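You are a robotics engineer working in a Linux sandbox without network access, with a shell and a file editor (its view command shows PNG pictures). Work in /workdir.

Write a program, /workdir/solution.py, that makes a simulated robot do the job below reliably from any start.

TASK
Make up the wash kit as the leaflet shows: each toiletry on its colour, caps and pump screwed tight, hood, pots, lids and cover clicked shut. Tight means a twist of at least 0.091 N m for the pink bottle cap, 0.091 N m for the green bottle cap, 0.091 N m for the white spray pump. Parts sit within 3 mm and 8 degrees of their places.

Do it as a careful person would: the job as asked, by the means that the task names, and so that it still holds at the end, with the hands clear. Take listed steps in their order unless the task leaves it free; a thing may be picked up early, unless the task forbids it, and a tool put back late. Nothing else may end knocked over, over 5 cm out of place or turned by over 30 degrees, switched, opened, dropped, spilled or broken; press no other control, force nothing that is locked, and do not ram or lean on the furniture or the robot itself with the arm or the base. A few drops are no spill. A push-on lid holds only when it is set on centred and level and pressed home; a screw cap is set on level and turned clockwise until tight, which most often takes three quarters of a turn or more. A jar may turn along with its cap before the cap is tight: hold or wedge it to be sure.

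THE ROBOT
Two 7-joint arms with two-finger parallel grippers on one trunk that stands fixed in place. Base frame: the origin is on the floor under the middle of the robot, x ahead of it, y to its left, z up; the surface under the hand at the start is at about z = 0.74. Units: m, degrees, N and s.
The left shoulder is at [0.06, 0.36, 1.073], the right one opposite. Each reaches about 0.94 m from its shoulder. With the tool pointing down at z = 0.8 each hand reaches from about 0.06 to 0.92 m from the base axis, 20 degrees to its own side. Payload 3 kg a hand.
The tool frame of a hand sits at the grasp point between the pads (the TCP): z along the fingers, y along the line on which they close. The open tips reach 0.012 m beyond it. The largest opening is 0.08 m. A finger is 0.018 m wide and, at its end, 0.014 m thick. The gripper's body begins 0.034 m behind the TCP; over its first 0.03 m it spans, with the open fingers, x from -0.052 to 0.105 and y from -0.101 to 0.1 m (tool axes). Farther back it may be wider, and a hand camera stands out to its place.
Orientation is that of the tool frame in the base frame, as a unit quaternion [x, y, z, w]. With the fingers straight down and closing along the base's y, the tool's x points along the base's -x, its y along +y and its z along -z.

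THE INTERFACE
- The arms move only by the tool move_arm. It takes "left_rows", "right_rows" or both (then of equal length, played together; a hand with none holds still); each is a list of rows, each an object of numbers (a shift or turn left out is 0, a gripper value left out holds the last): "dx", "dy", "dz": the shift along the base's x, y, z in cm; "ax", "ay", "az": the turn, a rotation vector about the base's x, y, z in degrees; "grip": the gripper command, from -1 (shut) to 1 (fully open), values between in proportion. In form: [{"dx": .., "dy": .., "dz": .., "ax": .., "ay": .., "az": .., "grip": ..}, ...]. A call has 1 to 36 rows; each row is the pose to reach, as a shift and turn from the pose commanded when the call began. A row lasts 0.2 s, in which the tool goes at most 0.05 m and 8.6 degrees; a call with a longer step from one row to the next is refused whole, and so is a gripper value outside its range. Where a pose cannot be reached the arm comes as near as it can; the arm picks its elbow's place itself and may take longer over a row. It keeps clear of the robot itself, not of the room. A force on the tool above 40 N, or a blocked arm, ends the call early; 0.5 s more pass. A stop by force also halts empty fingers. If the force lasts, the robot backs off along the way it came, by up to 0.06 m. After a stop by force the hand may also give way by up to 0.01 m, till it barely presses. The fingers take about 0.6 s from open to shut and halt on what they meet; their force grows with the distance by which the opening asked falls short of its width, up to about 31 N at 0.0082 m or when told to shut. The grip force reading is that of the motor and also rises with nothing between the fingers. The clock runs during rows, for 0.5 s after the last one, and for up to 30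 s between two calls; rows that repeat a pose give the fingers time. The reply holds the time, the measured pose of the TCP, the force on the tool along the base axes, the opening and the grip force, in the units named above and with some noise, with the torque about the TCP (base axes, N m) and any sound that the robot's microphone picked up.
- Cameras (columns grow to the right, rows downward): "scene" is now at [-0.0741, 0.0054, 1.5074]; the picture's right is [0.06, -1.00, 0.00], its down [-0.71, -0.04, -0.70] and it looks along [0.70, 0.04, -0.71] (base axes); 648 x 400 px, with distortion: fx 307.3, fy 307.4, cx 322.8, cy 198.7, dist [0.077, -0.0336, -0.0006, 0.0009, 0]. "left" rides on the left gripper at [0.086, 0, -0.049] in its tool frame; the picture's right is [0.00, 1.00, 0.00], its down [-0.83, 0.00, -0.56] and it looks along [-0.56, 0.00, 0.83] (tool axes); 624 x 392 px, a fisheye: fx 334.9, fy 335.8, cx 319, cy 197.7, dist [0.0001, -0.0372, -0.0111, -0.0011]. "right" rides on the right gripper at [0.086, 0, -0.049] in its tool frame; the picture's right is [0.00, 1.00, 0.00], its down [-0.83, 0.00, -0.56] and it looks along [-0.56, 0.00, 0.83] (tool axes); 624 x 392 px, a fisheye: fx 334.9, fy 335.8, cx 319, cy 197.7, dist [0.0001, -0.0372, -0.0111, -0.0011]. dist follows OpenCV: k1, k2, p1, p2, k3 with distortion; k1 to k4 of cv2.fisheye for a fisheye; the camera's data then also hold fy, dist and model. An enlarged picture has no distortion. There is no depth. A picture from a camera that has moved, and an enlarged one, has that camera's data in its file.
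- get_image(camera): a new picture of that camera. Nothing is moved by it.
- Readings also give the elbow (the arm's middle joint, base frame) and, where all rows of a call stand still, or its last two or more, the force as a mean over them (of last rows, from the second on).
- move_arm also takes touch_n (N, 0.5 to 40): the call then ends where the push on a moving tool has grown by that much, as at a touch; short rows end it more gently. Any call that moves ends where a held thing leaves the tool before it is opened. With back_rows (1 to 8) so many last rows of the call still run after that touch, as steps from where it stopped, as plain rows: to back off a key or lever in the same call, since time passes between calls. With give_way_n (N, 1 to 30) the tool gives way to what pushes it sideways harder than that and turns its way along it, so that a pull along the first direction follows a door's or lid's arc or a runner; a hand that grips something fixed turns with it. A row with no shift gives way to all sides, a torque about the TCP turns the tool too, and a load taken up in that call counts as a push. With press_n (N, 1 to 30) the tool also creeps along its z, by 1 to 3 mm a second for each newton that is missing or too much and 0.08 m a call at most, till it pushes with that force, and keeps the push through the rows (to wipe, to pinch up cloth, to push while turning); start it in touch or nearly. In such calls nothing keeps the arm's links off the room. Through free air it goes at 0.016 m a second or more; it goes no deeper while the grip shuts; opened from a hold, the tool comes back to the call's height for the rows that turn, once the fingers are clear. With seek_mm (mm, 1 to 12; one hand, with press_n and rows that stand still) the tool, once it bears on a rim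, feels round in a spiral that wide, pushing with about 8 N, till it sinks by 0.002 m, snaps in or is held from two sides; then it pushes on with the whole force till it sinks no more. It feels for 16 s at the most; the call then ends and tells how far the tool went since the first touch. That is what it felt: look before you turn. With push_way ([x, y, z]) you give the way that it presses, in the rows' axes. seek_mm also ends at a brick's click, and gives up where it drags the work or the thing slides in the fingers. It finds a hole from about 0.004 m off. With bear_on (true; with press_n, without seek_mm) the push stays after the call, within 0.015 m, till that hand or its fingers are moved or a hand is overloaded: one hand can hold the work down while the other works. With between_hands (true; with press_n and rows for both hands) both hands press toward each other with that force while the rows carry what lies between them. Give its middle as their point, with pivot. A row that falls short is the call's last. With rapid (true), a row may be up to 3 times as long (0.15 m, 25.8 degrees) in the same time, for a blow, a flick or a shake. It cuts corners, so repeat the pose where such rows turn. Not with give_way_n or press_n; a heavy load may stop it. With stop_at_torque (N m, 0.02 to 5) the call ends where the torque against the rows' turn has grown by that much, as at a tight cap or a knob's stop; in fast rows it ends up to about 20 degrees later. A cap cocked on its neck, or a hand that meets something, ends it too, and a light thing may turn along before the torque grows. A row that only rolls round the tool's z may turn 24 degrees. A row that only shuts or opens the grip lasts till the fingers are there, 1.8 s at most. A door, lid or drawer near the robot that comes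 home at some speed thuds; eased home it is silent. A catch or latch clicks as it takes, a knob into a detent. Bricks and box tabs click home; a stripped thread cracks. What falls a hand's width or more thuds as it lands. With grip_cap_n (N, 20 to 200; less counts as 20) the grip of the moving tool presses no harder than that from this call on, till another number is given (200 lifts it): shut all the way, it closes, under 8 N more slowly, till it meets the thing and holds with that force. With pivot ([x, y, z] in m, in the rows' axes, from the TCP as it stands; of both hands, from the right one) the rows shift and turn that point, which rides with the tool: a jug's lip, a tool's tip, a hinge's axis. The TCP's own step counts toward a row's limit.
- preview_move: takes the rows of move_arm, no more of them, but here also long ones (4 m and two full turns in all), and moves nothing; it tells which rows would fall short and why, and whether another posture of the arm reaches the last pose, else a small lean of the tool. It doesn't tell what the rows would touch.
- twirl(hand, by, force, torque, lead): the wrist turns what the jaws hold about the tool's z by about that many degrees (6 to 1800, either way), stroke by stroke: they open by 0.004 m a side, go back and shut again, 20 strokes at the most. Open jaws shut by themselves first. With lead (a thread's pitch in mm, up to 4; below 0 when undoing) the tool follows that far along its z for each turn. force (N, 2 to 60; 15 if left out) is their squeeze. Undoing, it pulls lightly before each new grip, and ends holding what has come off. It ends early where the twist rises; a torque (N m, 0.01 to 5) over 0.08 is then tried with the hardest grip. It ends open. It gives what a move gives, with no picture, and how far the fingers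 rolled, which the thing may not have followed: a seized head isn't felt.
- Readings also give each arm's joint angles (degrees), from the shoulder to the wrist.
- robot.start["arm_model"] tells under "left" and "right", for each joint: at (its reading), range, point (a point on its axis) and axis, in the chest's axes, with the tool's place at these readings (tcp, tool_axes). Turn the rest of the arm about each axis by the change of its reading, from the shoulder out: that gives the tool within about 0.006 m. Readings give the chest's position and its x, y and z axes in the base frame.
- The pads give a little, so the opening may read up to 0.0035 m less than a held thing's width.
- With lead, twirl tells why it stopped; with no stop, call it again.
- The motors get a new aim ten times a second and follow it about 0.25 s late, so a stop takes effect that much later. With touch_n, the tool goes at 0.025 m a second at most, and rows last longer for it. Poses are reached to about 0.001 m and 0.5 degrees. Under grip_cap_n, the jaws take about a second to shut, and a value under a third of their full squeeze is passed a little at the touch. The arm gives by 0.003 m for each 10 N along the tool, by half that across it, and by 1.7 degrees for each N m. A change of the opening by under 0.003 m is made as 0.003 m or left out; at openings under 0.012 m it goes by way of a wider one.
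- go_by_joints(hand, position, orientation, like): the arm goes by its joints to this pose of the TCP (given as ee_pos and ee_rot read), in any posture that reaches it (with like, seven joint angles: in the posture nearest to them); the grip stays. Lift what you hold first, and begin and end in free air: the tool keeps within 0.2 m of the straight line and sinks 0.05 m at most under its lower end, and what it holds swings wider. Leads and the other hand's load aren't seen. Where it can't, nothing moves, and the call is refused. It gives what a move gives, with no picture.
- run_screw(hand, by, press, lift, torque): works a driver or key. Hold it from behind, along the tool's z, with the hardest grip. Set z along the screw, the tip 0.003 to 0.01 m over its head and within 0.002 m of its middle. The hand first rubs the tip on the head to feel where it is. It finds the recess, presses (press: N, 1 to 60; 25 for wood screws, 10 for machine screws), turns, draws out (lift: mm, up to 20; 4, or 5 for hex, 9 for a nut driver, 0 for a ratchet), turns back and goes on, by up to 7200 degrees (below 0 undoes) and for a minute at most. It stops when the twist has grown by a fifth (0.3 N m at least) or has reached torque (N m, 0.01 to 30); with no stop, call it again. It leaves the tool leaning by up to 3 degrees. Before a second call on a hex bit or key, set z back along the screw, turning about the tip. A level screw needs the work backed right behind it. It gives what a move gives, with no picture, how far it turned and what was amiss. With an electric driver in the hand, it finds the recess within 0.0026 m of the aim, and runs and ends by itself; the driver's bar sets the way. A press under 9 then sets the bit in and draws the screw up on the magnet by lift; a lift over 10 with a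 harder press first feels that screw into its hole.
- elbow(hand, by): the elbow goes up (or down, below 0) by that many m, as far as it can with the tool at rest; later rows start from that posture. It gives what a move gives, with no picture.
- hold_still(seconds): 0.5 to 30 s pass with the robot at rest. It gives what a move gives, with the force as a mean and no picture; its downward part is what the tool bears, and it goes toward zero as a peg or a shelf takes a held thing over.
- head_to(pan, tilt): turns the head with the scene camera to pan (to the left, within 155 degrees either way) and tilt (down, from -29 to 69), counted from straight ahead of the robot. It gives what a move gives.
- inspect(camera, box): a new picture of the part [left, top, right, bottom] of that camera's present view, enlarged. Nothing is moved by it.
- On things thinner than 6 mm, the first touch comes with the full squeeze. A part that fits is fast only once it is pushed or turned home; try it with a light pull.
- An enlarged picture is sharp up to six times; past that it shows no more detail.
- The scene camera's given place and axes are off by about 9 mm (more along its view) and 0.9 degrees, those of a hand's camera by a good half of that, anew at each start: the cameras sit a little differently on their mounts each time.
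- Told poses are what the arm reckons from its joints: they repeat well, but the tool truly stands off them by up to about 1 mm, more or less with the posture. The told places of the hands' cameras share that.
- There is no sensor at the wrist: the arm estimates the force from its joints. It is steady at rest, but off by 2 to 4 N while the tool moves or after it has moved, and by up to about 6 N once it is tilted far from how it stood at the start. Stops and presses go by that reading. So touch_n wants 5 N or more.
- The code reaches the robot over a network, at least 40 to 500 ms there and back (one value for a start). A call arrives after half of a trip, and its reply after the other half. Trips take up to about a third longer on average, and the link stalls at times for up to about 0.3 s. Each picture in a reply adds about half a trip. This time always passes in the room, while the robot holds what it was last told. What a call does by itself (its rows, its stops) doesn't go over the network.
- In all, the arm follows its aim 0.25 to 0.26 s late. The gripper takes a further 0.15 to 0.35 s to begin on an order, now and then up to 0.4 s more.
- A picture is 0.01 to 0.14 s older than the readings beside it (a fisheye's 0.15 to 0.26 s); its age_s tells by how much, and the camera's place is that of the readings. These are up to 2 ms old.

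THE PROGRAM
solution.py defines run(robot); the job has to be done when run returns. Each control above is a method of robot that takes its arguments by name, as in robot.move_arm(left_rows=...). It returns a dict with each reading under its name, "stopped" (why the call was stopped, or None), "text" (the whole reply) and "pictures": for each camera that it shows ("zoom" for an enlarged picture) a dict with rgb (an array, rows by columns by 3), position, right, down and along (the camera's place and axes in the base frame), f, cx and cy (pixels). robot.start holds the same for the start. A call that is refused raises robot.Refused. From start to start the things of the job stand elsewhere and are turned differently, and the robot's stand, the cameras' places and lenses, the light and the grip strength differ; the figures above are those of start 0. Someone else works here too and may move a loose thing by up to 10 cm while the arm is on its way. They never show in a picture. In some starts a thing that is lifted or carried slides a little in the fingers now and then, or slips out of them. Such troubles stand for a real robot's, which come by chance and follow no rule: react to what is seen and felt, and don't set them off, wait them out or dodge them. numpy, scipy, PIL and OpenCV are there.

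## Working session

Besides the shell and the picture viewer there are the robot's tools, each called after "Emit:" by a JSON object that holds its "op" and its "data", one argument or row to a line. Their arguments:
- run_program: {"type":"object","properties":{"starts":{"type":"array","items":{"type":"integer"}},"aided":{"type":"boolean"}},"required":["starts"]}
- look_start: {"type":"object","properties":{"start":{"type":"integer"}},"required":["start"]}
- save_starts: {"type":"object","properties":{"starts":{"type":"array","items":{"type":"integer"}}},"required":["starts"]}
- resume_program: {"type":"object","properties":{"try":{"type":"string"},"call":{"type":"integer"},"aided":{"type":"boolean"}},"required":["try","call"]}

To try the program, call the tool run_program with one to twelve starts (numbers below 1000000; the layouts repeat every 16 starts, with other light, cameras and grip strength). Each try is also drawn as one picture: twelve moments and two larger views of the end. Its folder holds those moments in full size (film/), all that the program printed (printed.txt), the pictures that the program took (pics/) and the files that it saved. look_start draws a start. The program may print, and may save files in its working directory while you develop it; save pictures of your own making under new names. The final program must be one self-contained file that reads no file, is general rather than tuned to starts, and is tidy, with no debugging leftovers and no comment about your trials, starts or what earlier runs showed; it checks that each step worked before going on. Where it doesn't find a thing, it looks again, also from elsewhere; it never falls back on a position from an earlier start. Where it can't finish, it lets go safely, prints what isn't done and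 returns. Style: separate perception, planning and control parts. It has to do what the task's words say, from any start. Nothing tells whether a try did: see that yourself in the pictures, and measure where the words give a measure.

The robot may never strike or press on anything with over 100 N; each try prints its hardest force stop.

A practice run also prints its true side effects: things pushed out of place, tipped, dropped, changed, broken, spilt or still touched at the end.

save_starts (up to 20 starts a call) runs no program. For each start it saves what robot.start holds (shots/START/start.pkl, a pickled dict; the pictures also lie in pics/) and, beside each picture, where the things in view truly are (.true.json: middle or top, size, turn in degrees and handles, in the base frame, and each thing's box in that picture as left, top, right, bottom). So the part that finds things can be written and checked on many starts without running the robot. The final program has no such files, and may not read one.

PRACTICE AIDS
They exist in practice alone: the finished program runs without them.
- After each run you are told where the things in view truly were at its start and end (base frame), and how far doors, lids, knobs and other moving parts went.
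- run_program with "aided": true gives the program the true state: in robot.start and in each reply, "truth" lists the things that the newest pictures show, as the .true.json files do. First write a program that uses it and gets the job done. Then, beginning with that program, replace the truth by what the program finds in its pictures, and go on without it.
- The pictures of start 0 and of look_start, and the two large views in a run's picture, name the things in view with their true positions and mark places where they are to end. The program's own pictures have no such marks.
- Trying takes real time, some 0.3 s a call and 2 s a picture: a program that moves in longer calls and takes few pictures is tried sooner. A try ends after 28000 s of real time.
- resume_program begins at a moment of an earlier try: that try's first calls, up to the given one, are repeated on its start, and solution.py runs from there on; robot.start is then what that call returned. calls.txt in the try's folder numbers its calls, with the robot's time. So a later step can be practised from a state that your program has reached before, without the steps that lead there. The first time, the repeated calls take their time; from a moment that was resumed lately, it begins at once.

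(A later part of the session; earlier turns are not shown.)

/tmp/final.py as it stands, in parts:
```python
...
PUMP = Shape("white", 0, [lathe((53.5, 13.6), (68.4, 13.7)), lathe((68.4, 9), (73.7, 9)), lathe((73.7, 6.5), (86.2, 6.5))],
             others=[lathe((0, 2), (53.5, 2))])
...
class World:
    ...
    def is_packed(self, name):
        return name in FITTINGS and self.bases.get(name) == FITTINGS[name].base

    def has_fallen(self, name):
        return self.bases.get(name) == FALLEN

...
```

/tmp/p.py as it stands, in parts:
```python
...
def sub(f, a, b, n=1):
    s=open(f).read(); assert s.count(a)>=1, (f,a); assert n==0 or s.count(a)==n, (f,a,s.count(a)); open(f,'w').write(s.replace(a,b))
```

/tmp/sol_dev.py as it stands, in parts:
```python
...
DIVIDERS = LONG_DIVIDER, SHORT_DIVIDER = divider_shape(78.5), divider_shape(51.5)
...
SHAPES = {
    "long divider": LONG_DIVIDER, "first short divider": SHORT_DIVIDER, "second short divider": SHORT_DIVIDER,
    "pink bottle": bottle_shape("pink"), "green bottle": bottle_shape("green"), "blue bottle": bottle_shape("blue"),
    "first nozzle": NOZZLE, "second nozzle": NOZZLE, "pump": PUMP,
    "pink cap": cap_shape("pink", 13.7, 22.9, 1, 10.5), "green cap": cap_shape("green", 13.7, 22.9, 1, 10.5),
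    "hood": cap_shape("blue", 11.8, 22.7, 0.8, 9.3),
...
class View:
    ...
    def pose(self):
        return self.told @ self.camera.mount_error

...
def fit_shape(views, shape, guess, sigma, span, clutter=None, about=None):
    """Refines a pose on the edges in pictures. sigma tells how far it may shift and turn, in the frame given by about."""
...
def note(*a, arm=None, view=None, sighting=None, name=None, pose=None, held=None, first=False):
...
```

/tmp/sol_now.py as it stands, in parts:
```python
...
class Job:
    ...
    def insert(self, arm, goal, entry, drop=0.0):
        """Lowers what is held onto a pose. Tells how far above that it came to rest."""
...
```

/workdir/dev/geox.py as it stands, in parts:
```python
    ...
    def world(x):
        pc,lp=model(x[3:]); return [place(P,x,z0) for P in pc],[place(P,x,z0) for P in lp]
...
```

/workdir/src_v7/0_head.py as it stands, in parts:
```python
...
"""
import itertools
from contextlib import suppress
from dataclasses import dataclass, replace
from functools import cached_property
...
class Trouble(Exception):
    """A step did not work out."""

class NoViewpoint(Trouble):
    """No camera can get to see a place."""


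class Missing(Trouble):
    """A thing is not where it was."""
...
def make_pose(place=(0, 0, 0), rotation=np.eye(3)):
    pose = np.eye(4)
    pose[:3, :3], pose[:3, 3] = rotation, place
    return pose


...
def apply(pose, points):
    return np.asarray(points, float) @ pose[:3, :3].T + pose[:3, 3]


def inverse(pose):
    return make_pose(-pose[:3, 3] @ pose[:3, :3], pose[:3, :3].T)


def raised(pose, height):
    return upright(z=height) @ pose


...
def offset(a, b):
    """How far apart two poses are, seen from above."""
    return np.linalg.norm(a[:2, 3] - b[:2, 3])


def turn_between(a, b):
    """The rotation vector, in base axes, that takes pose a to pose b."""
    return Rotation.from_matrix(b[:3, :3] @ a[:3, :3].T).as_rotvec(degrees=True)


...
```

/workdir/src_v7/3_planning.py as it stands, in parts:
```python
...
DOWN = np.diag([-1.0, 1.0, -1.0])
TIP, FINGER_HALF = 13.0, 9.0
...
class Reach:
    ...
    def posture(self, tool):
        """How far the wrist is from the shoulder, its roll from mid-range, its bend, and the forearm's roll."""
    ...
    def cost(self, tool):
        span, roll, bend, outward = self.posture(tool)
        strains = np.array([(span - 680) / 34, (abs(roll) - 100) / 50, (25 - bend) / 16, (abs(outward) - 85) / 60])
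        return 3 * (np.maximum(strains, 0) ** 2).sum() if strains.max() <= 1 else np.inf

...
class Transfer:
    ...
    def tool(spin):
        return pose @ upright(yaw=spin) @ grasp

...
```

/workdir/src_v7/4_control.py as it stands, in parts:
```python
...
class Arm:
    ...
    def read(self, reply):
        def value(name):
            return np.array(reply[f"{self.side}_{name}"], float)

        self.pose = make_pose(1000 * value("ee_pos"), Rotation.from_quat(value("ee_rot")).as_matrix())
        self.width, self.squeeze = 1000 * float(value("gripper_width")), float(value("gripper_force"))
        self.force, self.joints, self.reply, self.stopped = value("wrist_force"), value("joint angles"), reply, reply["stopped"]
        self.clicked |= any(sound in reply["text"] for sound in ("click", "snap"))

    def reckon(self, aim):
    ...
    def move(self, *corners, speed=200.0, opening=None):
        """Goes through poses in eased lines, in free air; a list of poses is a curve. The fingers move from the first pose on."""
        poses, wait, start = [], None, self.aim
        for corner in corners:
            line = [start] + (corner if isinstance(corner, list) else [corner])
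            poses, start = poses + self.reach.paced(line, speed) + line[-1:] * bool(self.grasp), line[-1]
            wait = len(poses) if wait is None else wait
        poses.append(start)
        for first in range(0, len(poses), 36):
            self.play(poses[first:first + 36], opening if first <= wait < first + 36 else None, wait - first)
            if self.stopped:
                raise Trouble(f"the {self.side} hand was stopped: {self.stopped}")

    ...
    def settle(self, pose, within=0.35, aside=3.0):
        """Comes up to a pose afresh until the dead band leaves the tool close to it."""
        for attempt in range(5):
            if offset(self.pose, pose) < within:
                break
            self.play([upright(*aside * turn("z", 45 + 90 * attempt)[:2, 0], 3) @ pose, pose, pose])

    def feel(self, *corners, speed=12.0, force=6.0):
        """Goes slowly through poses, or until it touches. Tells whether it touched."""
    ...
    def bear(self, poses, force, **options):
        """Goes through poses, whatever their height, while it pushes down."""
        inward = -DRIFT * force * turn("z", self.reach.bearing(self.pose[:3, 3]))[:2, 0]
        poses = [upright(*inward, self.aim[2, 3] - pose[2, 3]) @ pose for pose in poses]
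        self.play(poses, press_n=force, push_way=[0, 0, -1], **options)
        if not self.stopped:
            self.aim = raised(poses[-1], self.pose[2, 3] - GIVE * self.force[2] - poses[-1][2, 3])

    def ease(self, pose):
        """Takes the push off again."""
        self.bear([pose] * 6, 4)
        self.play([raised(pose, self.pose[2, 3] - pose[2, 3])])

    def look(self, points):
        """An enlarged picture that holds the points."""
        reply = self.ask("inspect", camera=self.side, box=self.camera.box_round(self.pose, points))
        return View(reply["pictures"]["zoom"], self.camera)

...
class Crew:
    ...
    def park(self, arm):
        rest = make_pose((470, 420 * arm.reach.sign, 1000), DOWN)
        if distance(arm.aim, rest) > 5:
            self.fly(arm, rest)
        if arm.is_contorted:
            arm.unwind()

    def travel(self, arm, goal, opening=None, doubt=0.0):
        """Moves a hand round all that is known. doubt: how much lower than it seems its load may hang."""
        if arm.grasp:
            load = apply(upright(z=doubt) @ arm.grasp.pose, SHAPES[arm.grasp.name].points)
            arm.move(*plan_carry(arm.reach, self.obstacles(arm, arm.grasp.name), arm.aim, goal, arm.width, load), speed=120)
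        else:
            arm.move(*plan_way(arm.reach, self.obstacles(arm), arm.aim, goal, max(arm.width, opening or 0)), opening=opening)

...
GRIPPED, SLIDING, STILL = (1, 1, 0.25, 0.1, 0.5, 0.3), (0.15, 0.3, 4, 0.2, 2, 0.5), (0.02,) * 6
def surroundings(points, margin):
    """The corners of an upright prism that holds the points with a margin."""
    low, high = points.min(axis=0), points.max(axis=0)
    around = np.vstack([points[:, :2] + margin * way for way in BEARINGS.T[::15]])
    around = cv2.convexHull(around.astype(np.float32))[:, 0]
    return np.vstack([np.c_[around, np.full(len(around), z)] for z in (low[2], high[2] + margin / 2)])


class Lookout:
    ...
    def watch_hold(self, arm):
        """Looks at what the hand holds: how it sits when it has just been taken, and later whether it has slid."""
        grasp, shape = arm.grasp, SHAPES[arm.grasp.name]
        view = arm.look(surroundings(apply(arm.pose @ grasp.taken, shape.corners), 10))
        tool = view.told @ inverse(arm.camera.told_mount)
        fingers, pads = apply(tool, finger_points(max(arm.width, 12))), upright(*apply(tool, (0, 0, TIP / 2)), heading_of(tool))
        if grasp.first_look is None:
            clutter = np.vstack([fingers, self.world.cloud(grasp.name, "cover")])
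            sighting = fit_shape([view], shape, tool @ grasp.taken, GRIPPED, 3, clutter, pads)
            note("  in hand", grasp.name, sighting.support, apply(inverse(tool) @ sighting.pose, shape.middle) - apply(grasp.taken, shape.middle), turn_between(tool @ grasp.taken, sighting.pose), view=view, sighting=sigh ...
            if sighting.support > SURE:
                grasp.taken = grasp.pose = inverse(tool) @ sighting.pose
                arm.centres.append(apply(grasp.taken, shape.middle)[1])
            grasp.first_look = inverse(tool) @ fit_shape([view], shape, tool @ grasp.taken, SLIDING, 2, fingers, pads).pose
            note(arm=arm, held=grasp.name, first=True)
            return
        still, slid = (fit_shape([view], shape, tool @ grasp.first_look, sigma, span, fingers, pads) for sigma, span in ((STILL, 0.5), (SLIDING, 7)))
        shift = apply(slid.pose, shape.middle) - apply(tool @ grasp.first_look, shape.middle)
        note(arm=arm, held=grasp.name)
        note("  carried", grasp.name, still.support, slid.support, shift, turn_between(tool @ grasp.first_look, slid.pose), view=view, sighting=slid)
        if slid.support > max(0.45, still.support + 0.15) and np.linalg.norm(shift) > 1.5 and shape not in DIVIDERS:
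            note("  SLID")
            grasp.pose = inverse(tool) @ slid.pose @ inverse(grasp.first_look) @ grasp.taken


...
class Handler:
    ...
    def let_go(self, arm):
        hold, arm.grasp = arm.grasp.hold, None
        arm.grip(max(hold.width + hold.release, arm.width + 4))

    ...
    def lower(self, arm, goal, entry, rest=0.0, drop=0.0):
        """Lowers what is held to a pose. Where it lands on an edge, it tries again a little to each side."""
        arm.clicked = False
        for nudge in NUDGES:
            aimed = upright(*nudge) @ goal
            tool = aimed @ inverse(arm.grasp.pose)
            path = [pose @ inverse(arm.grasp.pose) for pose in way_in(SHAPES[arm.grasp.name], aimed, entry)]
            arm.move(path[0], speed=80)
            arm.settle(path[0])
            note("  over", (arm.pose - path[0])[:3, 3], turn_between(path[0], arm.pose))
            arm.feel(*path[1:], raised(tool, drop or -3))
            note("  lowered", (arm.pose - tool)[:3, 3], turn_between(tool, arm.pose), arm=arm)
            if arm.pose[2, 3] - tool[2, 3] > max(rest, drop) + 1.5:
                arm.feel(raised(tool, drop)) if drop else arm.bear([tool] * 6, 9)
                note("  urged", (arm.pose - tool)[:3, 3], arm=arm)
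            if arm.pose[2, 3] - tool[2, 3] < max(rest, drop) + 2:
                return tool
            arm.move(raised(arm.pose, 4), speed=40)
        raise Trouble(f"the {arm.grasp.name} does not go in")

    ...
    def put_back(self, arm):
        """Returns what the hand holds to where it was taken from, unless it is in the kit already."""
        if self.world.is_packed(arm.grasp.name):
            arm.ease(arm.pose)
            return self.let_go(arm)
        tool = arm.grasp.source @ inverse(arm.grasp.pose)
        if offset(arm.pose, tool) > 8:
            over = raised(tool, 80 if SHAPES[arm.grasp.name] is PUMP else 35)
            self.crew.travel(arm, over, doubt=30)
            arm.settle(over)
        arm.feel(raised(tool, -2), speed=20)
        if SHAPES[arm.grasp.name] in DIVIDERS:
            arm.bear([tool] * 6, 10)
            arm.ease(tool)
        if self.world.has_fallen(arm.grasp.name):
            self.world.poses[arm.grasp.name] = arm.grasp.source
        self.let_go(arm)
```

```bash
cd /workdir; python3 - <<'E'
import sys; sys.path.insert(0,'dev')
from p import sub
f='src/4_control.py'
sub(f,'''        grasp, shape = arm.grasp, SHAPES[arm.grasp.name]
        view = arm.look(surroundings(apply(arm.pose @ grasp.taken, shape.corners), 10))
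''','''        grasp, shape = arm.grasp, SHAPES[arm.grasp.name]
        corners = apply(arm.pose @ grasp.taken, shape.corners)
        view = arm.look(surroundings(np.vstack([corners, corners - (0, 0, 8)]), 10))
''')
sub(f,'''        still, slid = (fit_shape([view], shape, tool @ grasp.first_look, sigma, span, fingers, pads) for sigma, span in ((STILL, 0.5), (SLIDING, 7)))
        shift = apply(slid.pose, shape.middle) - apply(tool @ grasp.first_look, shape.middle)
        note(arm=arm, held=grasp.name)
        note("  carried", grasp.name, still.support, slid.support, shift, turn_between(tool @ grasp.first_look, slid.pose), view=view, sighting=slid)
        if slid.support > max(0.45, still.support + 0.15) and np.linalg.norm(shift) > 1.5 and shape not in DIVIDERS:
            note("  SLID")
            grasp.pose = inverse(tool) @ slid.pose @ inverse(grasp.first_look) @ grasp.taken
''','''        first = tool @ grasp.first_look
        best = max(0.45, fit_shape([view], shape, first, STILL, 0.5, fingers, pads).support + 0.15)
        depth = apply(first, shape.points)[:, 2].max() - apply(tool, (0, 0, TIP))[2]
        note(arm=arm, held=grasp.name)
        note("  carried", grasp.name, best - 0.15, depth, view=view)
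        for sunk in np.arange(0, min(depth, 25), 4) if best < 1 and shape not in DIVIDERS else ():
            slid = fit_shape([view], shape, raised(first, -sunk), SLIDING, 4 if sunk else 7, fingers, pads)
            shift = apply(slid.pose, shape.middle) - apply(first, shape.middle)
            if slid.support > best and np.linalg.norm(shift) > 1.5 > shift[2] > -depth - 1:
                note("  SLID", slid.support, shift, turn_between(first, slid.pose), view=view, sighting=slid)
                best, grasp.pose = slid.support, inverse(tool) @ slid.pose @ inverse(grasp.first_look) @ grasp.taken
''')
sub(f,'''            if arm.pose[2, 3] - tool[2, 3] < max(rest, drop) + 2:
                return tool
            arm.move(raised(arm.pose, 4), speed=40)
''','''            if arm.pose[2, 3] - tool[2, 3] < max(rest, drop) + 2 or arm.clicked:
                return tool
            arm.move(raised(arm.pose, 4), speed=40)
            self.lookout.watch_hold(arm)
''')
sub(f,'''        self.clicked |= any(sound in reply["text"] for sound in ("click", "snap"))
''','''        for sound in re.findall(r"\\b(click|snap|pop)\\b", reply["text"]):
            self.clicked = sound != "pop"
''')
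sub('src/0_head.py','import itertools\n','import itertools\nimport re\n')
sub(f,'rest = make_pose((470, 420 * arm.reach.sign, 1000), DOWN)','rest = make_pose((400, 520 * arm.reach.sign, 1000), DOWN)')
f='src/3_planning.py'
sub(f,'''        span, roll, bend, outward = self.posture(tool)
        strains = np.array([(span - 680) / 34, (abs(roll) - 100) / 50, (25 - bend) / 16, (abs(outward) - 85) / 60])
''','''        """How awkward a pose is. Far across the middle the other arm is in the way."""
        span, roll, bend, outward = self.posture(tool)
        across = -self.sign * tool[1, 3]
        strains = np.array([(span - 680) / 34, (abs(roll) - 100) / 50, (25 - bend) / 16, (abs(outward) - 85) / 60, (across - 250) / 90])
''')
E
sed -n 200,470p src/3_planning.py
```

```text
    def clear(tool):
        return obstacles.hand_gap(tool, opening, enough=margin) >= margin

    length, angle = reach.sweep(start, end)
    if offset(start, end) > 150:
        obstacles = Obstacles(obstacles.points, obstacles.table + TUBE.height)
    fractions = np.linspace(0, 1, int(max(length / 20, angle / 10)) + 2)
    low = min(start[2, 3], end[2, 3])
    for height in np.arange(low, low + 330, 10):
        corners = [raised(pose, max(height - pose[2, 3], 0)) for pose in (start, end)]
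        if all(map(clear, corners)) and all(map(clear, reach.between(*corners, fractions))):
            return corners + [end]
    raise Trouble("there is no free way")


SWERVES = [np.zeros(2)] + [far * turn("z", angle)[:2, 0] for far in (110, 230) for angle in range(0, 360, 45)]


def plan_carry(reach, obstacles, start, end, opening, load):
    """Up, along a curve and down with a load, given as points in the tool's frame. The curve keeps it low
    and over the bare table as far as it can."""
    def profile(places):
        steps = np.linalg.norm(np.gradient(places, axis=0), axis=1)
        needed = (near(places[:, None] + swept[..., :2]) + 14 - swept[..., 2]).max(axis=1)
        needed[[0, -1]] = np.maximum(needed[[0, -1]] + (6, 0), (start[2, 3], end[2, 3]))
        heights = (needed - 1.5 * abs(steps.cumsum() - steps.cumsum()[:, None])).max(axis=1)
        lengths = np.maximum(np.hypot(steps, np.gradient(heights)), 3 * angle / len(places))
        lengths[[0, -1]] += 0.4 * (heights[[0, -1]] - (start[2, 3], end[2, 3]))
        risks = (0.25 + ramp(heights + underside[:, 2] - obstacles.table, 10, 80) + 3 * ramp(places[:, 0], 570, 520)
                 + 1.2 * (around(places + underside[:, :2]) > obstacles.table + 5))
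        return lengths @ risks if steps.max() < 16 else np.inf, np.c_[places, heights]

    def tools(line):
        return [make_pose(place, axes) for place, axes in zip(line, rotations)]

    length, angle = reach.sweep(start, end)
    along = np.linspace(0, 1, int(min(8 + length / 5 + angle / 5, 90)))[:, None]
    rotations = np.array([tool[:3, :3] for tool in reach.between(start, end, along[:, 0])])
    swept = np.vstack([BODY_POINTS, finger_points(opening, 7), load[::4]]).astype(np.float32) @ rotations.transpose(0, 2, 1).astype(np.float32)
    underside = np.c_[rotations[:, :2] @ load.mean(axis=0), (rotations[:, 2] @ load.T).min(axis=1)]
    near, around = obstacles.relief(20), obstacles.relief(36)
    straight = start[:2, 3] + along * (end - start)[:2, 3]
    curves = [straight + 3 * along * (1 - along) * ((1 - along) * first + along * last) for first in SWERVES for last in SWERVES]
    _, line = cheapest([profile(curve.astype(np.float32)) for curve in curves],
                       lambda line: 10 * np.minimum([reach.cost(tool) for tool in tools(line)[::4]], 50).sum())[0]
    return tools(line)[0], tools(line), end


@dataclass
class Hold:
    """A way to take a thing. spots: where the fingertips come down to, in its own frame; turns: headings
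    of the hand in that frame; drop: how far above its seat it has to be let go for the fingers to fit;
    grope: how much deeper the fingers go, so that they surely bear on what is round a thing that stands out little."""
    width: float
    spots: tuple
    turns: tuple = (0,)
    pitches: tuple = (0,)
    drop: float = 0.0
    play: float = 14.0
    squeeze: float = 5.5
    release: float = 7.0
    risk: float = 0.0
    grope: float = 0.0


ANY_TURN = tuple(range(0, 360, 15))
LEANS = (0, 15, -15, 25, -25, 35, -35, 45, -45)
WALL_HOLDS = [Hold(3, ((0, -53.5, 16), (-54, -53.5, 16), (54, -53.5, 16)), (0, 180), (0, 15, -15), play=16),
              Hold(3, ((-80.5, -27, 16), (80.5, -27, 16), (-80.5, 27, 16), (80.5, 27, 16)), (90, 270), (0, 15, -15), play=16)]
RACK_HOLDS = [Hold(4, ((0, 0, 8),), (0, 180), (0, 15, -15))]
HOLDS = {
    **{SHAPES[f"{colour} bottle"]: [Hold(20, ((0, 0, 63.5),), ANY_TURN, (0, 15, -15, 25, -25))] for colour in ("pink", "green", "blue")},
    **{SHAPES[f"{colour} cap"]: [Hold(27.4, ((0, 0, 6),), squeeze=10)] for colour in ("pink", "green")},
    SHAPES["hood"]: [Hold(23.6, ((0, 0, 7),))],
    SHAPES["orange pot"]: [Hold(43, ((0, 0, 15),), pitches=LEANS, drop=6, squeeze=4)],
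    SHAPES["purple pot"]: [Hold(43, ((0, 0, 9),), pitches=LEANS, squeeze=4)],
    SHAPES["pot lid"]: [Hold(43.4, ((0, 0, 2.5),), pitches=LEANS)],
    NOZZLE: [Hold(20, ((0, 0, 7),)), Hold(20, ((0, 0, 6.5),), pitches=LEANS[1:7], risk=5)],
    PUMP: [Hold(27.4, ((0, 0, 56),), squeeze=10)],
    HOLDER: [Hold(40.6, ((0, 0, 10),), pitches=LEANS, drop=11)],
    SOAP: [Hold(32.8, ((0, 0, 12.5),), pitches=LEANS, drop=6.5)]
    + [Hold(32.8, ((-side * back, 0, z),), pitches=(side * lean,), drop=19 - z)
       for side in (1, -1) for lean, back, z in ((15, 16, 9), (25, 16, 7), (35, 14, 7))],
    SOAP_LID: [Hold(45.5, ((-side * back, 0, 7.3),), pitches=(side * 15, side * 22), drop=5, squeeze=3, release=0, risk=1.5 * (back - 19))
               for side in (1, -1) for back in (19, 20.5, 22, 23.5, 25)],
    TUBE: [Hold(2.5, ((0, 0, 83),), (0, 180), (0, 15, -15), play=20)],
    COVER: [Hold(14.5, ((0, 0, 100.5),), play=20, squeeze=10), Hold(58, ((0, 0, 100.5),), (90,), LEANS[1:], squeeze=10)],
    LONG_DIVIDER: [Hold(4, ((0, 0, 8), (14, 0, 8), (-14, 0, 8)), pitches=(0, 15, -15))],
    SHORT_DIVIDER: [Hold(4, ((-15, 0, 8), (15, 0, 8), (-30, 0, 8), (30, 0, 8)), pitches=(0, 15, -15))],
}
TABLE_HOLDS = {  # what may stand far off can also be taken across its corners
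    SOAP: [Hold(32.8, ((0, 0, 8),), pitches=LEANS)],
    SOAP_LID: [Hold(46.2, ((0, 0, 6),), pitches=LEANS), Hold(57, ((0, 0, 6),), (45,), LEANS, risk=3)],
    COVER: HOLDS[COVER] + [Hold(59, ((0, 0, 100.5),), (77, 90, 103), LEANS + (55, -55), squeeze=10, risk=3)],
}
APPROACH = (0, 12, 25, 40, 60, 85)
PAD_SPOTS = ((0, 3), (0, 8), (5, 8), (-5, 8))  # x and z in the tool's frame
GROPE = 2.5
MEETING = (620, 0, 920)  # where one hand passes a thing to the other
ROOM_FOR_SOAP_LID = upright(-3.2, 3.2)  # the pots wait there, off the middle of their cell


@dataclass
class Transfer:
    """grasp: the tool in the thing's frame; spins: the turns about its axis that are applied at its source and goal."""
    hold: Hold
    grasp: np.ndarray
    spins: tuple


def table_holds(shape):
    """The holds by which a thing is moved about on the open table."""
    return TABLE_HOLDS.get(shape) or [replace(hold, drop=0, pitches=LEANS) for hold in HOLDS[shape]]


def fingertips_at(point, heading, pitch):
    """The tool's pose at which the lowest edge of the fingers is at a point."""
    axes = attitude(heading, pitch)
    corner = axes @ (FINGER_HALF * np.sign(pitch), 0, TIP)
    contact = axes @ (0.7 * FINGER_HALF * np.clip(pitch / 25, -1, 1), 0, TIP)
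    return make_pose(point - np.r_[contact[:2], corner[2]], axes)


def best_spin(reach, obstacles, pose, period, grasp, opening, like=None):
    """Of the turns that leave a thing looking the same, the one at which a grasp is easiest, after its cost.
    like: a pose of the tool from which it should not have to turn far."""
    def tool(spin):
        return pose @ upright(yaw=spin) @ grasp

    def turning(spin):
        return abs(wrap(heading_of(tool(spin)) - reach.bearing(pose[:3, 3]))) / 200 if like is None else reach.sweep(like, tool(spin))[1] / 90

    options = [(reach.cost(tool(spin)) + turning(spin), spin) for spin in range(0, 360, period or 15)]
    best = cheapest(options, lambda spin: room_cost(obstacles.hand_gap(tool(spin), opening, APPROACH)))
    return best[0] if best else (np.inf, 0)


def plan_transfers(reach, obstacles, source, goal, period, holds, most):
    """Ways to take a thing from one pose to another, each after its cost, best first."""
    options = [(abs(pitch) / 15 + hold.drop / 5 + hold.risk + k / 2, Transfer(hold, fingertips_at(np.array(spot), heading, pitch), ()))
               for hold in holds for k, spot in enumerate(hold.spots) for heading in hold.turns for pitch in hold.pitches]
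    at_source, at_goal = obstacles.near(source[:3, 3], 330), obstacles.near(goal[:3, 3], 330)

    def cost(way):
        put = best_spin(reach, at_goal, raised(goal, way.hold.drop), period, way.grasp, way.hold.width + way.hold.release)
        if put[0] == np.inf:
            return np.inf
        take = best_spin(reach, at_source, source, period, way.grasp, way.hold.width + way.hold.play, goal @ upright(yaw=put[1]) @ way.grasp)
        way.spins = take[1], put[1]
        return take[0] + put[0] + (period > 0 and take[1] != put[1])

    return cheapest(options, cost, most)


def taking_cost(reach, obstacles, tool, opening):
    """The cost of coming down to a pose with the very tips of the fingers clear."""
    cost = reach.cost(tool)
    if cost == np.inf or obstacles.hand_gap(tool @ upright(z=TIP - FINGER[0, 5]), opening) < 0.3:
        return np.inf
    return cost + room_cost(obstacles.hand_gap(tool, opening, APPROACH), 4, 0.8) / 3


def fallen_grasps(reach, obstacles, shape, pose):
    """Ways, each after its cost, to take a fallen thing with the fingers closing level and square to its axis."""
    sides = sorted(range(0, 360, shape.period or 10), key=lambda side: abs((pose @ upright(yaw=side))[2, 1]))
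    sides = [90, 270] if shape is TUBE else range(0, 360, shape.period or 30) if abs(pose[2, 2]) > 0.99 else sides[:2]
    obstacles, ways = obstacles.near(pose[:3, 3], 330), []
    for side, (height, width), pitch, (x, z) in itertools.product(sides, FALLS[shape].waists, range(0, 360, 6), PAD_SPOTS):
        grasp = upright(z=height, yaw=side) @ make_pose(rotation=attitude(0, pitch)) @ upright(-x, 0, -z)
        if (pose @ grasp)[2, 2] < -0.4 and box_gaps(apply(inverse(grasp), shape.points[::5]), BODY).min() > 1.5:
            for play in (14, 6):
                cost = taking_cost(reach, obstacles, pose @ grasp, width + play) + (abs(x) + z) / 6 + (14 - play) / 3
                if cost < np.inf:
                    widest = np.ptp(apply(inverse(grasp), shape.points)[:, 1])
                    ways.append((cost, side, Transfer(Hold(width, (), play=play, squeeze=4.5, release=widest + 8 - width), grasp, (0, 0))))
                    break
    return sorted(ways, key=lambda way: way[0])


def plan_righting(reach, obstacles, shape, pose, spots):
    """Ways to turn a fallen thing onto its foot at one of some spots, or onto its side if it is upside down:
    (transfer, goal), best first. The hand turns about the line on which its fingers close."""
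    def cost(option):
        way, lean, spot = option["way"], option["lean"], option["spot"]
        room, option["spin"] = best_spin(reach, obstacles, raised(spot, way.hold.drop), 0, lean @ way.grasp,
                                         way.hold.width + way.hold.release, pose @ way.grasp)
        put = spot @ upright(yaw=option["spin"]) @ lean @ way.grasp
        return room if room < np.inf and reach.passes(pose @ way.grasp, put) else np.inf

    fall, table, options = FALLS[shape], Obstacles(np.zeros((0, 3)), obstacles.table), []
    obstacles = obstacles.near(pose[:3, 3], 600)
    tilts, slack = ((0,), fall.steady) if tilt_of(pose) < 125 else ((fall.tilts[0], -fall.tilts[0]), 16)
    for least, side, way in fallen_grasps(reach, obstacles, shape, pose):
        for tilt, left in itertools.product(tilts, (0, 0.5, -0.5, 1, -1) if slack else (0,)):
            lean = resting(shape, turn("zy", (-side, tilt + left * slack)))
            tool = spots[0] @ lean @ way.grasp
            drop = max(0, 0.4 * fall.drop - table.hand_gap(tool @ upright(z=TIP - FINGER[0, 5]), 0))
            if drop < fall.drop and tool[2, 2] < -0.3:
                dropping = replace(way, hold=replace(way.hold, drop=drop))
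                options += [(least + 3 * abs(left) + 4 * drop / fall.drop + k, dict(way=dropping, lean=lean, spot=spot))
                            for k, spot in enumerate(spots)]
    best = cheapest(sorted(options, key=lambda option: option[0])[:300], cost, 6)
    return [(option["way"], option["spot"] @ upright(yaw=option["spin"]) @ option["lean"]) for _, option in best]


def plan_laying(reach, obstacles, shape, pose, spots, seats):
    """Ways to move a fallen thing, as it lies, to one of some spots from which it can be righted at one of some seats."""
    tilt, grasps = min(FALLS[shape].tilts, key=lambda tilt: abs(tilt - tilt_of(pose))), fallen_grasps(reach, obstacles, shape, pose)
    for spot, yaw in itertools.product(spots if grasps else [], (90, 135, 45, 180, -90, 0)):
        frame, near = upright(*spot[:3, 3], yaw * reach.sign), obstacles.near(spot[:3, 3], 330)
        goals = [(way, frame @ resting(shape, turn("zy", (flip - side, tilt)))) for _, side, way in grasps[:150] for flip in (0, 180)]
        ways = cheapest([(k / 30 + 4 * tilt_of(DOWN @ (goal @ way.grasp)[:3, :3]) / 45, (way, goal)) for k, (way, goal) in enumerate(goals)
                         if (goal @ way.grasp)[2, 2] < -0.5],
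                        lambda option: taking_cost(reach, near, option[1] @ option[0].grasp, option[0].hold.width + option[0].hold.release))
        for _, (way, goal) in ways:
            if ((offset(goal, pose) > 25 or goal[:3, 2] @ pose[:3, 2] < 0.95) and Obstacles(near.points, -np.inf).gap(goal, shape.box) > 8
                    and reach.passes(pose @ way.grasp, goal @ way.grasp) and plan_righting(reach, obstacles, shape, goal, seats)):
                yield way, goal


def pinched(points):
    """The middle and width of what the fingers would close on, of points in the tool's frame; None if it would slip out."""
    inside, around = (points[(abs(points[:, 0]) < FINGER_HALF + more) & (points[:, 2] < TIP + more)] for more in (-1.2, 0.8))
    if not len(inside) or np.ptp(around[:, 1]) > min(np.ptp(inside[:, 1]) + 0.4, 62):
        return None
    low, high = inside[:, 1].min(), inside[:, 1].max()
    first, second = (inside[abs(inside[:, 1] - side) < 0.5][:, ::2] for side in (low, high))
    apart = np.maximum(first.min(axis=0), second.min(axis=0)) - np.minimum(first.max(axis=0), second.max(axis=0))
    return ((low + high) / 2, high - low) if apart.max() < 0.2 * (high - low) else None


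def plan_lifting(reach, obstacles, shape, pose, spots):
    """Ways to pinch whatever stands out of a thing that is hemmed in, and to lay it down at one of some spots."""
    def cost(way):
        tool = pose @ way.grasp
        if box_gaps(apply(inverse(way.grasp), shape.points[::5]), BODY).min() < 1.5:
            return np.inf
        return taking_cost(reach, near, tool, way.hold.width + way.hold.play)

    points, middle = apply(pose, surface(shape.pieces + shape.others, 1.3)), apply(pose, shape.middle)
    near, options = obstacles.near(middle, 330), []
    square = [np.degrees(np.arctan2(y, x)) + k for x, y, z in pose[:3, :3].T if abs(z) < 0.9 for k in range(0, 360, 90)]
    shifts = [along for along in (0, 8, -8, 18, -18, 30, -30, 50, -50) if abs(along) < shape.radius]
    for heading, along in itertools.product(square + list(range(0, 360, 15)), shifts):
        way = turn("z", heading)[:, 0]
        strip = points[abs((points - middle) @ way - along) < 24]
        top = strip[abs((strip - middle) @ way - along) < 6, 2].max(initial=0)
        for pitch, depth in itertools.product((0, 15, -15, 30, -30), (2.3, 3, 4.5, 7, 11, 16, 22)):
            tool = fingertips_at(np.r_[(middle + along * way)[:2], top - depth], heading, pitch)
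            pinch = pinched(apply(inverse(tool), strip))
            for play in (12, 5) if pinch and pinch[1] > FALLS[shape].narrowest else ():
                hold = Hold(pinch[1], (), play=play, squeeze=4.5, grope=GROPE * (depth < 5))
                options.append((20 / depth + abs(pitch) / 15 + abs(along) / 15 + 12 / play, Transfer(hold, inverse(pose) @ tool @ upright(y=pinch[0]), (0, 0))))
    lean = resting(shape, pose[:3, :3])
    for (_, way), spot in itertools.product(cheapest(options, cost, 6), spots):
        place = upright(*spot[:2, 3], obstacles.table)
        way.hold.drop = max(0, 2 - Obstacles(np.zeros((0, 3)), obstacles.table).hand_gap(place @ lean @ way.grasp @ upright(z=TIP - FINGER[0, 5]), 0))
        room, spin = best_spin(reach, obstacles.near(place[:3, 3], 330), raised(place, way.hold.drop), 0, lean @ way.grasp,
                               way.hold.width + way.hold.release, pose @ way.grasp)
        goal = place @ upright(yaw=spin) @ lean
        if room < np.inf and offset(goal, pose) > 25 and Obstacles(obstacles.points, -np.inf).gap(goal, shape.box) > 8:
            yield way, goal


def edge_grasps(reach, obstacles, shape, pose):
    """Ways, each after its cost, to pinch a divider that lies flat by its edges, towards one end."""
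    obstacles, half_length = obstacles.near(pose[:3, 3], 380), shape.box[0, 1]
    for face, end, inset, heading, pitch, play in itertools.product((90, -90), (1, -1), (10, 20, 28), (0, 180), (0, 12, -12), (14, 6)):
        grasp = make_pose((end * (half_length - inset), 0, shape.middle[2]), turn("x", face)) @ fingertips_at(np.array([0, 0, -1.6]), heading, pitch)
        if (pose @ grasp)[2, 2] < -0.5:
            cost = taking_cost(reach, obstacles, raised(pose @ grasp, 2), shape.height + play) + abs(pitch) / 4 + (14 - play) / 3
```

```bash
cd /workdir; python3 - <<'E'
import sys; sys.path.insert(0,'dev')
from p import sub
f='src/4_control.py'
sub('src/0_head.py','''class NoViewpoint(Trouble):''','''class Stopped(Trouble):
    """A hand has met something that was not foreseen."""


class NoViewpoint(Trouble):''')
sub(f,'raise Trouble(f"the {self.side} hand was stopped: {self.stopped}")','raise Stopped(f"the {self.side} hand was stopped: {self.stopped}")')
sub(f,'''        best = max(0.45, fit_shape([view], shape, first, STILL, 0.5, fingers, pads).support + 0.15)
        depth = apply(first, shape.points)[:, 2].max() - apply(tool, (0, 0, TIP))[2]
        note(arm=arm, held=grasp.name)
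        note("  carried", grasp.name, best - 0.15, depth, view=view)
''','''        still = fit_shape([view], shape, first, STILL, 0.5, fingers, pads).support
        if still > 0.7:
            grasp.pose = grasp.taken
        best, depth = max(0.45, still + 0.15), apply(first, shape.points)[:, 2].max() - apply(tool, (0, 0, TIP))[2]
        note(arm=arm, held=grasp.name)
        note("  carried", grasp.name, still, depth, view=view)
''')
sub(f,'''        """Returns what the hand holds to where it was taken from, unless it is in the kit already."""
        if self.world.is_packed(arm.grasp.name):
            arm.ease(arm.pose)
            return self.let_go(arm)
        tool = arm.grasp.source @ inverse(arm.grasp.pose)
        if offset(arm.pose, tool) > 8:
            over = raised(tool, 80 if SHAPES[arm.grasp.name] is PUMP else 35)
            self.crew.travel(arm, over, doubt=30)
            arm.settle(over)
        arm.feel(raised(tool, -2), speed=20)
        if SHAPES[arm.grasp.name] in DIVIDERS:
            arm.bear([tool] * 6, 10)
            arm.ease(tool)
        if self.world.has_fallen(arm.grasp.name):
            self.world.poses[arm.grasp.name] = arm.grasp.source
        self.let_go(arm)
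''','''        """Returns what the hand holds to where it was taken from, unless it is in the kit already.
        If it catches on the way, it is set down where it is."""
        name, tool = arm.grasp.name, arm.grasp.source @ inverse(arm.grasp.pose)
        if self.world.is_packed(name):
            arm.ease(arm.pose)
            return self.let_go(arm)
        if offset(arm.pose, tool) > 8:
            over = raised(tool, 80 if SHAPES[name] is PUMP else 35)
            try:
                self.crew.travel(arm, over, doubt=30)
            except Stopped as stop:
                arm.feel(raised(arm.pose, -170), speed=25)
                self.let_go(arm)
                raise Missing(name) from stop
            arm.settle(over)
        arm.feel(raised(tool, -2), speed=20)
        if SHAPES[name] in DIVIDERS:
            arm.bear([tool] * 6, 10)
            arm.ease(tool)
        if self.world.has_fallen(name):
            self.world.poses[name] = arm.grasp.source
        self.let_go(arm)
''')
E
cat dev/final.py; cat dev/dry2.sh; timeout 550 dev/dry2.sh 0 12 2>&1 | tail -20 | cut -c1-200
```

```text
"""builds the final solution.py from src/: drops the note(...) statements"""
import ast, glob, sys
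text = ''.join(open(f).read() for f in sorted(glob.glob('/workdir/src/[0-9]*.py')))
def is_note(n):
    if isinstance(n, ast.Expr) and isinstance(n.value, ast.Call) and getattr(n.value.func, 'id', '') == 'note': return True
    return isinstance(n, (ast.For, ast.If)) and not n.orelse and all(map(is_note, n.body))
gone = set()
for n in ast.walk(ast.parse(text)):
    if is_note(n): gone |= set(range(n.lineno, n.end_lineno + 1))
out = ''.join(l for k, l in enumerate(text.splitlines(True), 1) if k not in gone)
assert 'note(' not in out and 'angles_of' not in out
tree = ast.parse(out)
names = [n.id for n in ast.walk(tree) if isinstance(n, ast.Name) and isinstance(n.ctx, ast.Load)] + [n.attr for n in ast.walk(tree) if isinstance(n, ast.Attribute) and isinstance(n.ctx, ast.Load)]
for f in ast.walk(tree):
    if isinstance(f, (ast.FunctionDef, ast.ClassDef)) and f.name not in names and not f.name.startswith('__') and f.name != 'run': print('unused def', f.name)
    if isinstance(f, ast.FunctionDef):
        loads = {n.id for n in ast.walk(f) if isinstance(n, ast.Name) and isinstance(n.ctx, ast.Load)}
        for v in {n.id for n in ast.walk(f) if isinstance(n, ast.Name) and isinstance(n.ctx, ast.Store)} | {a.arg for a in f.args.args}:
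            if v not in loads and v not in ('_', 'self'): print('unused', f.name, v)
for n in tree.body:
    if isinstance(n, ast.Assign):
        for v in ast.walk(n):
            if isinstance(v, ast.Name) and isinstance(v.ctx, ast.Store) and v.id not in names and v.id != '_': print('unused global', v.id)
for a in {n.attr for n in ast.walk(tree) if isinstance(n, ast.Attribute) and isinstance(n.ctx, ast.Store)} - set(names): print('unused attr', a)
open(sys.argv[1] if len(sys.argv) > 1 else '/workdir/solution.py', 'w').write(out)
print(len(out.splitlines()), 'lines; longest', max(map(len, out.splitlines())))
#!/bin/bash
cd /workdir; export OMP_NUM_THREADS=1 OPENBLAS_NUM_THREADS=1
python3 dev/dry.py $1 $2 2 > /tmp/d0.txt 2>&1 & sleep 3; python3 dev/dry.py $(($1+1)) $2 2 > /tmp/d1.txt 2>&1; wait; cat /tmp/d0.txt /tmp/d1.txt | grep -v "^  \|^$" | cut -c1-220
0 ok 44s moved [] []
2 ok 46s moved [] []
4 ok 50s moved ['orange pot'] []
6 ok 48s moved ['soap lid'] ['B soap lid']
8 ok 50s moved ['pink bottle', 'green bottle', 'cover', 'soap lid'] ['B soap lid', 'B soap lid']
10 ok 42s moved ['pink bottle'] []
1 ok 42s moved ['blue bottle'] []
3 ok 48s moved ['cover'] ['B cover']
5 ok 53s moved ['pink bottle', 'green cap'] []
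7 ok 41s moved ['green bottle'] []
9 ok 39s moved [] []
11 ok 40s moved ['blue bottle'] ['B second short divider']
```

```bash
cd /workdir; python3 dev/final.py; cp solution.py dev/final_b.py
```

```text
2635 lines; longest 160
```

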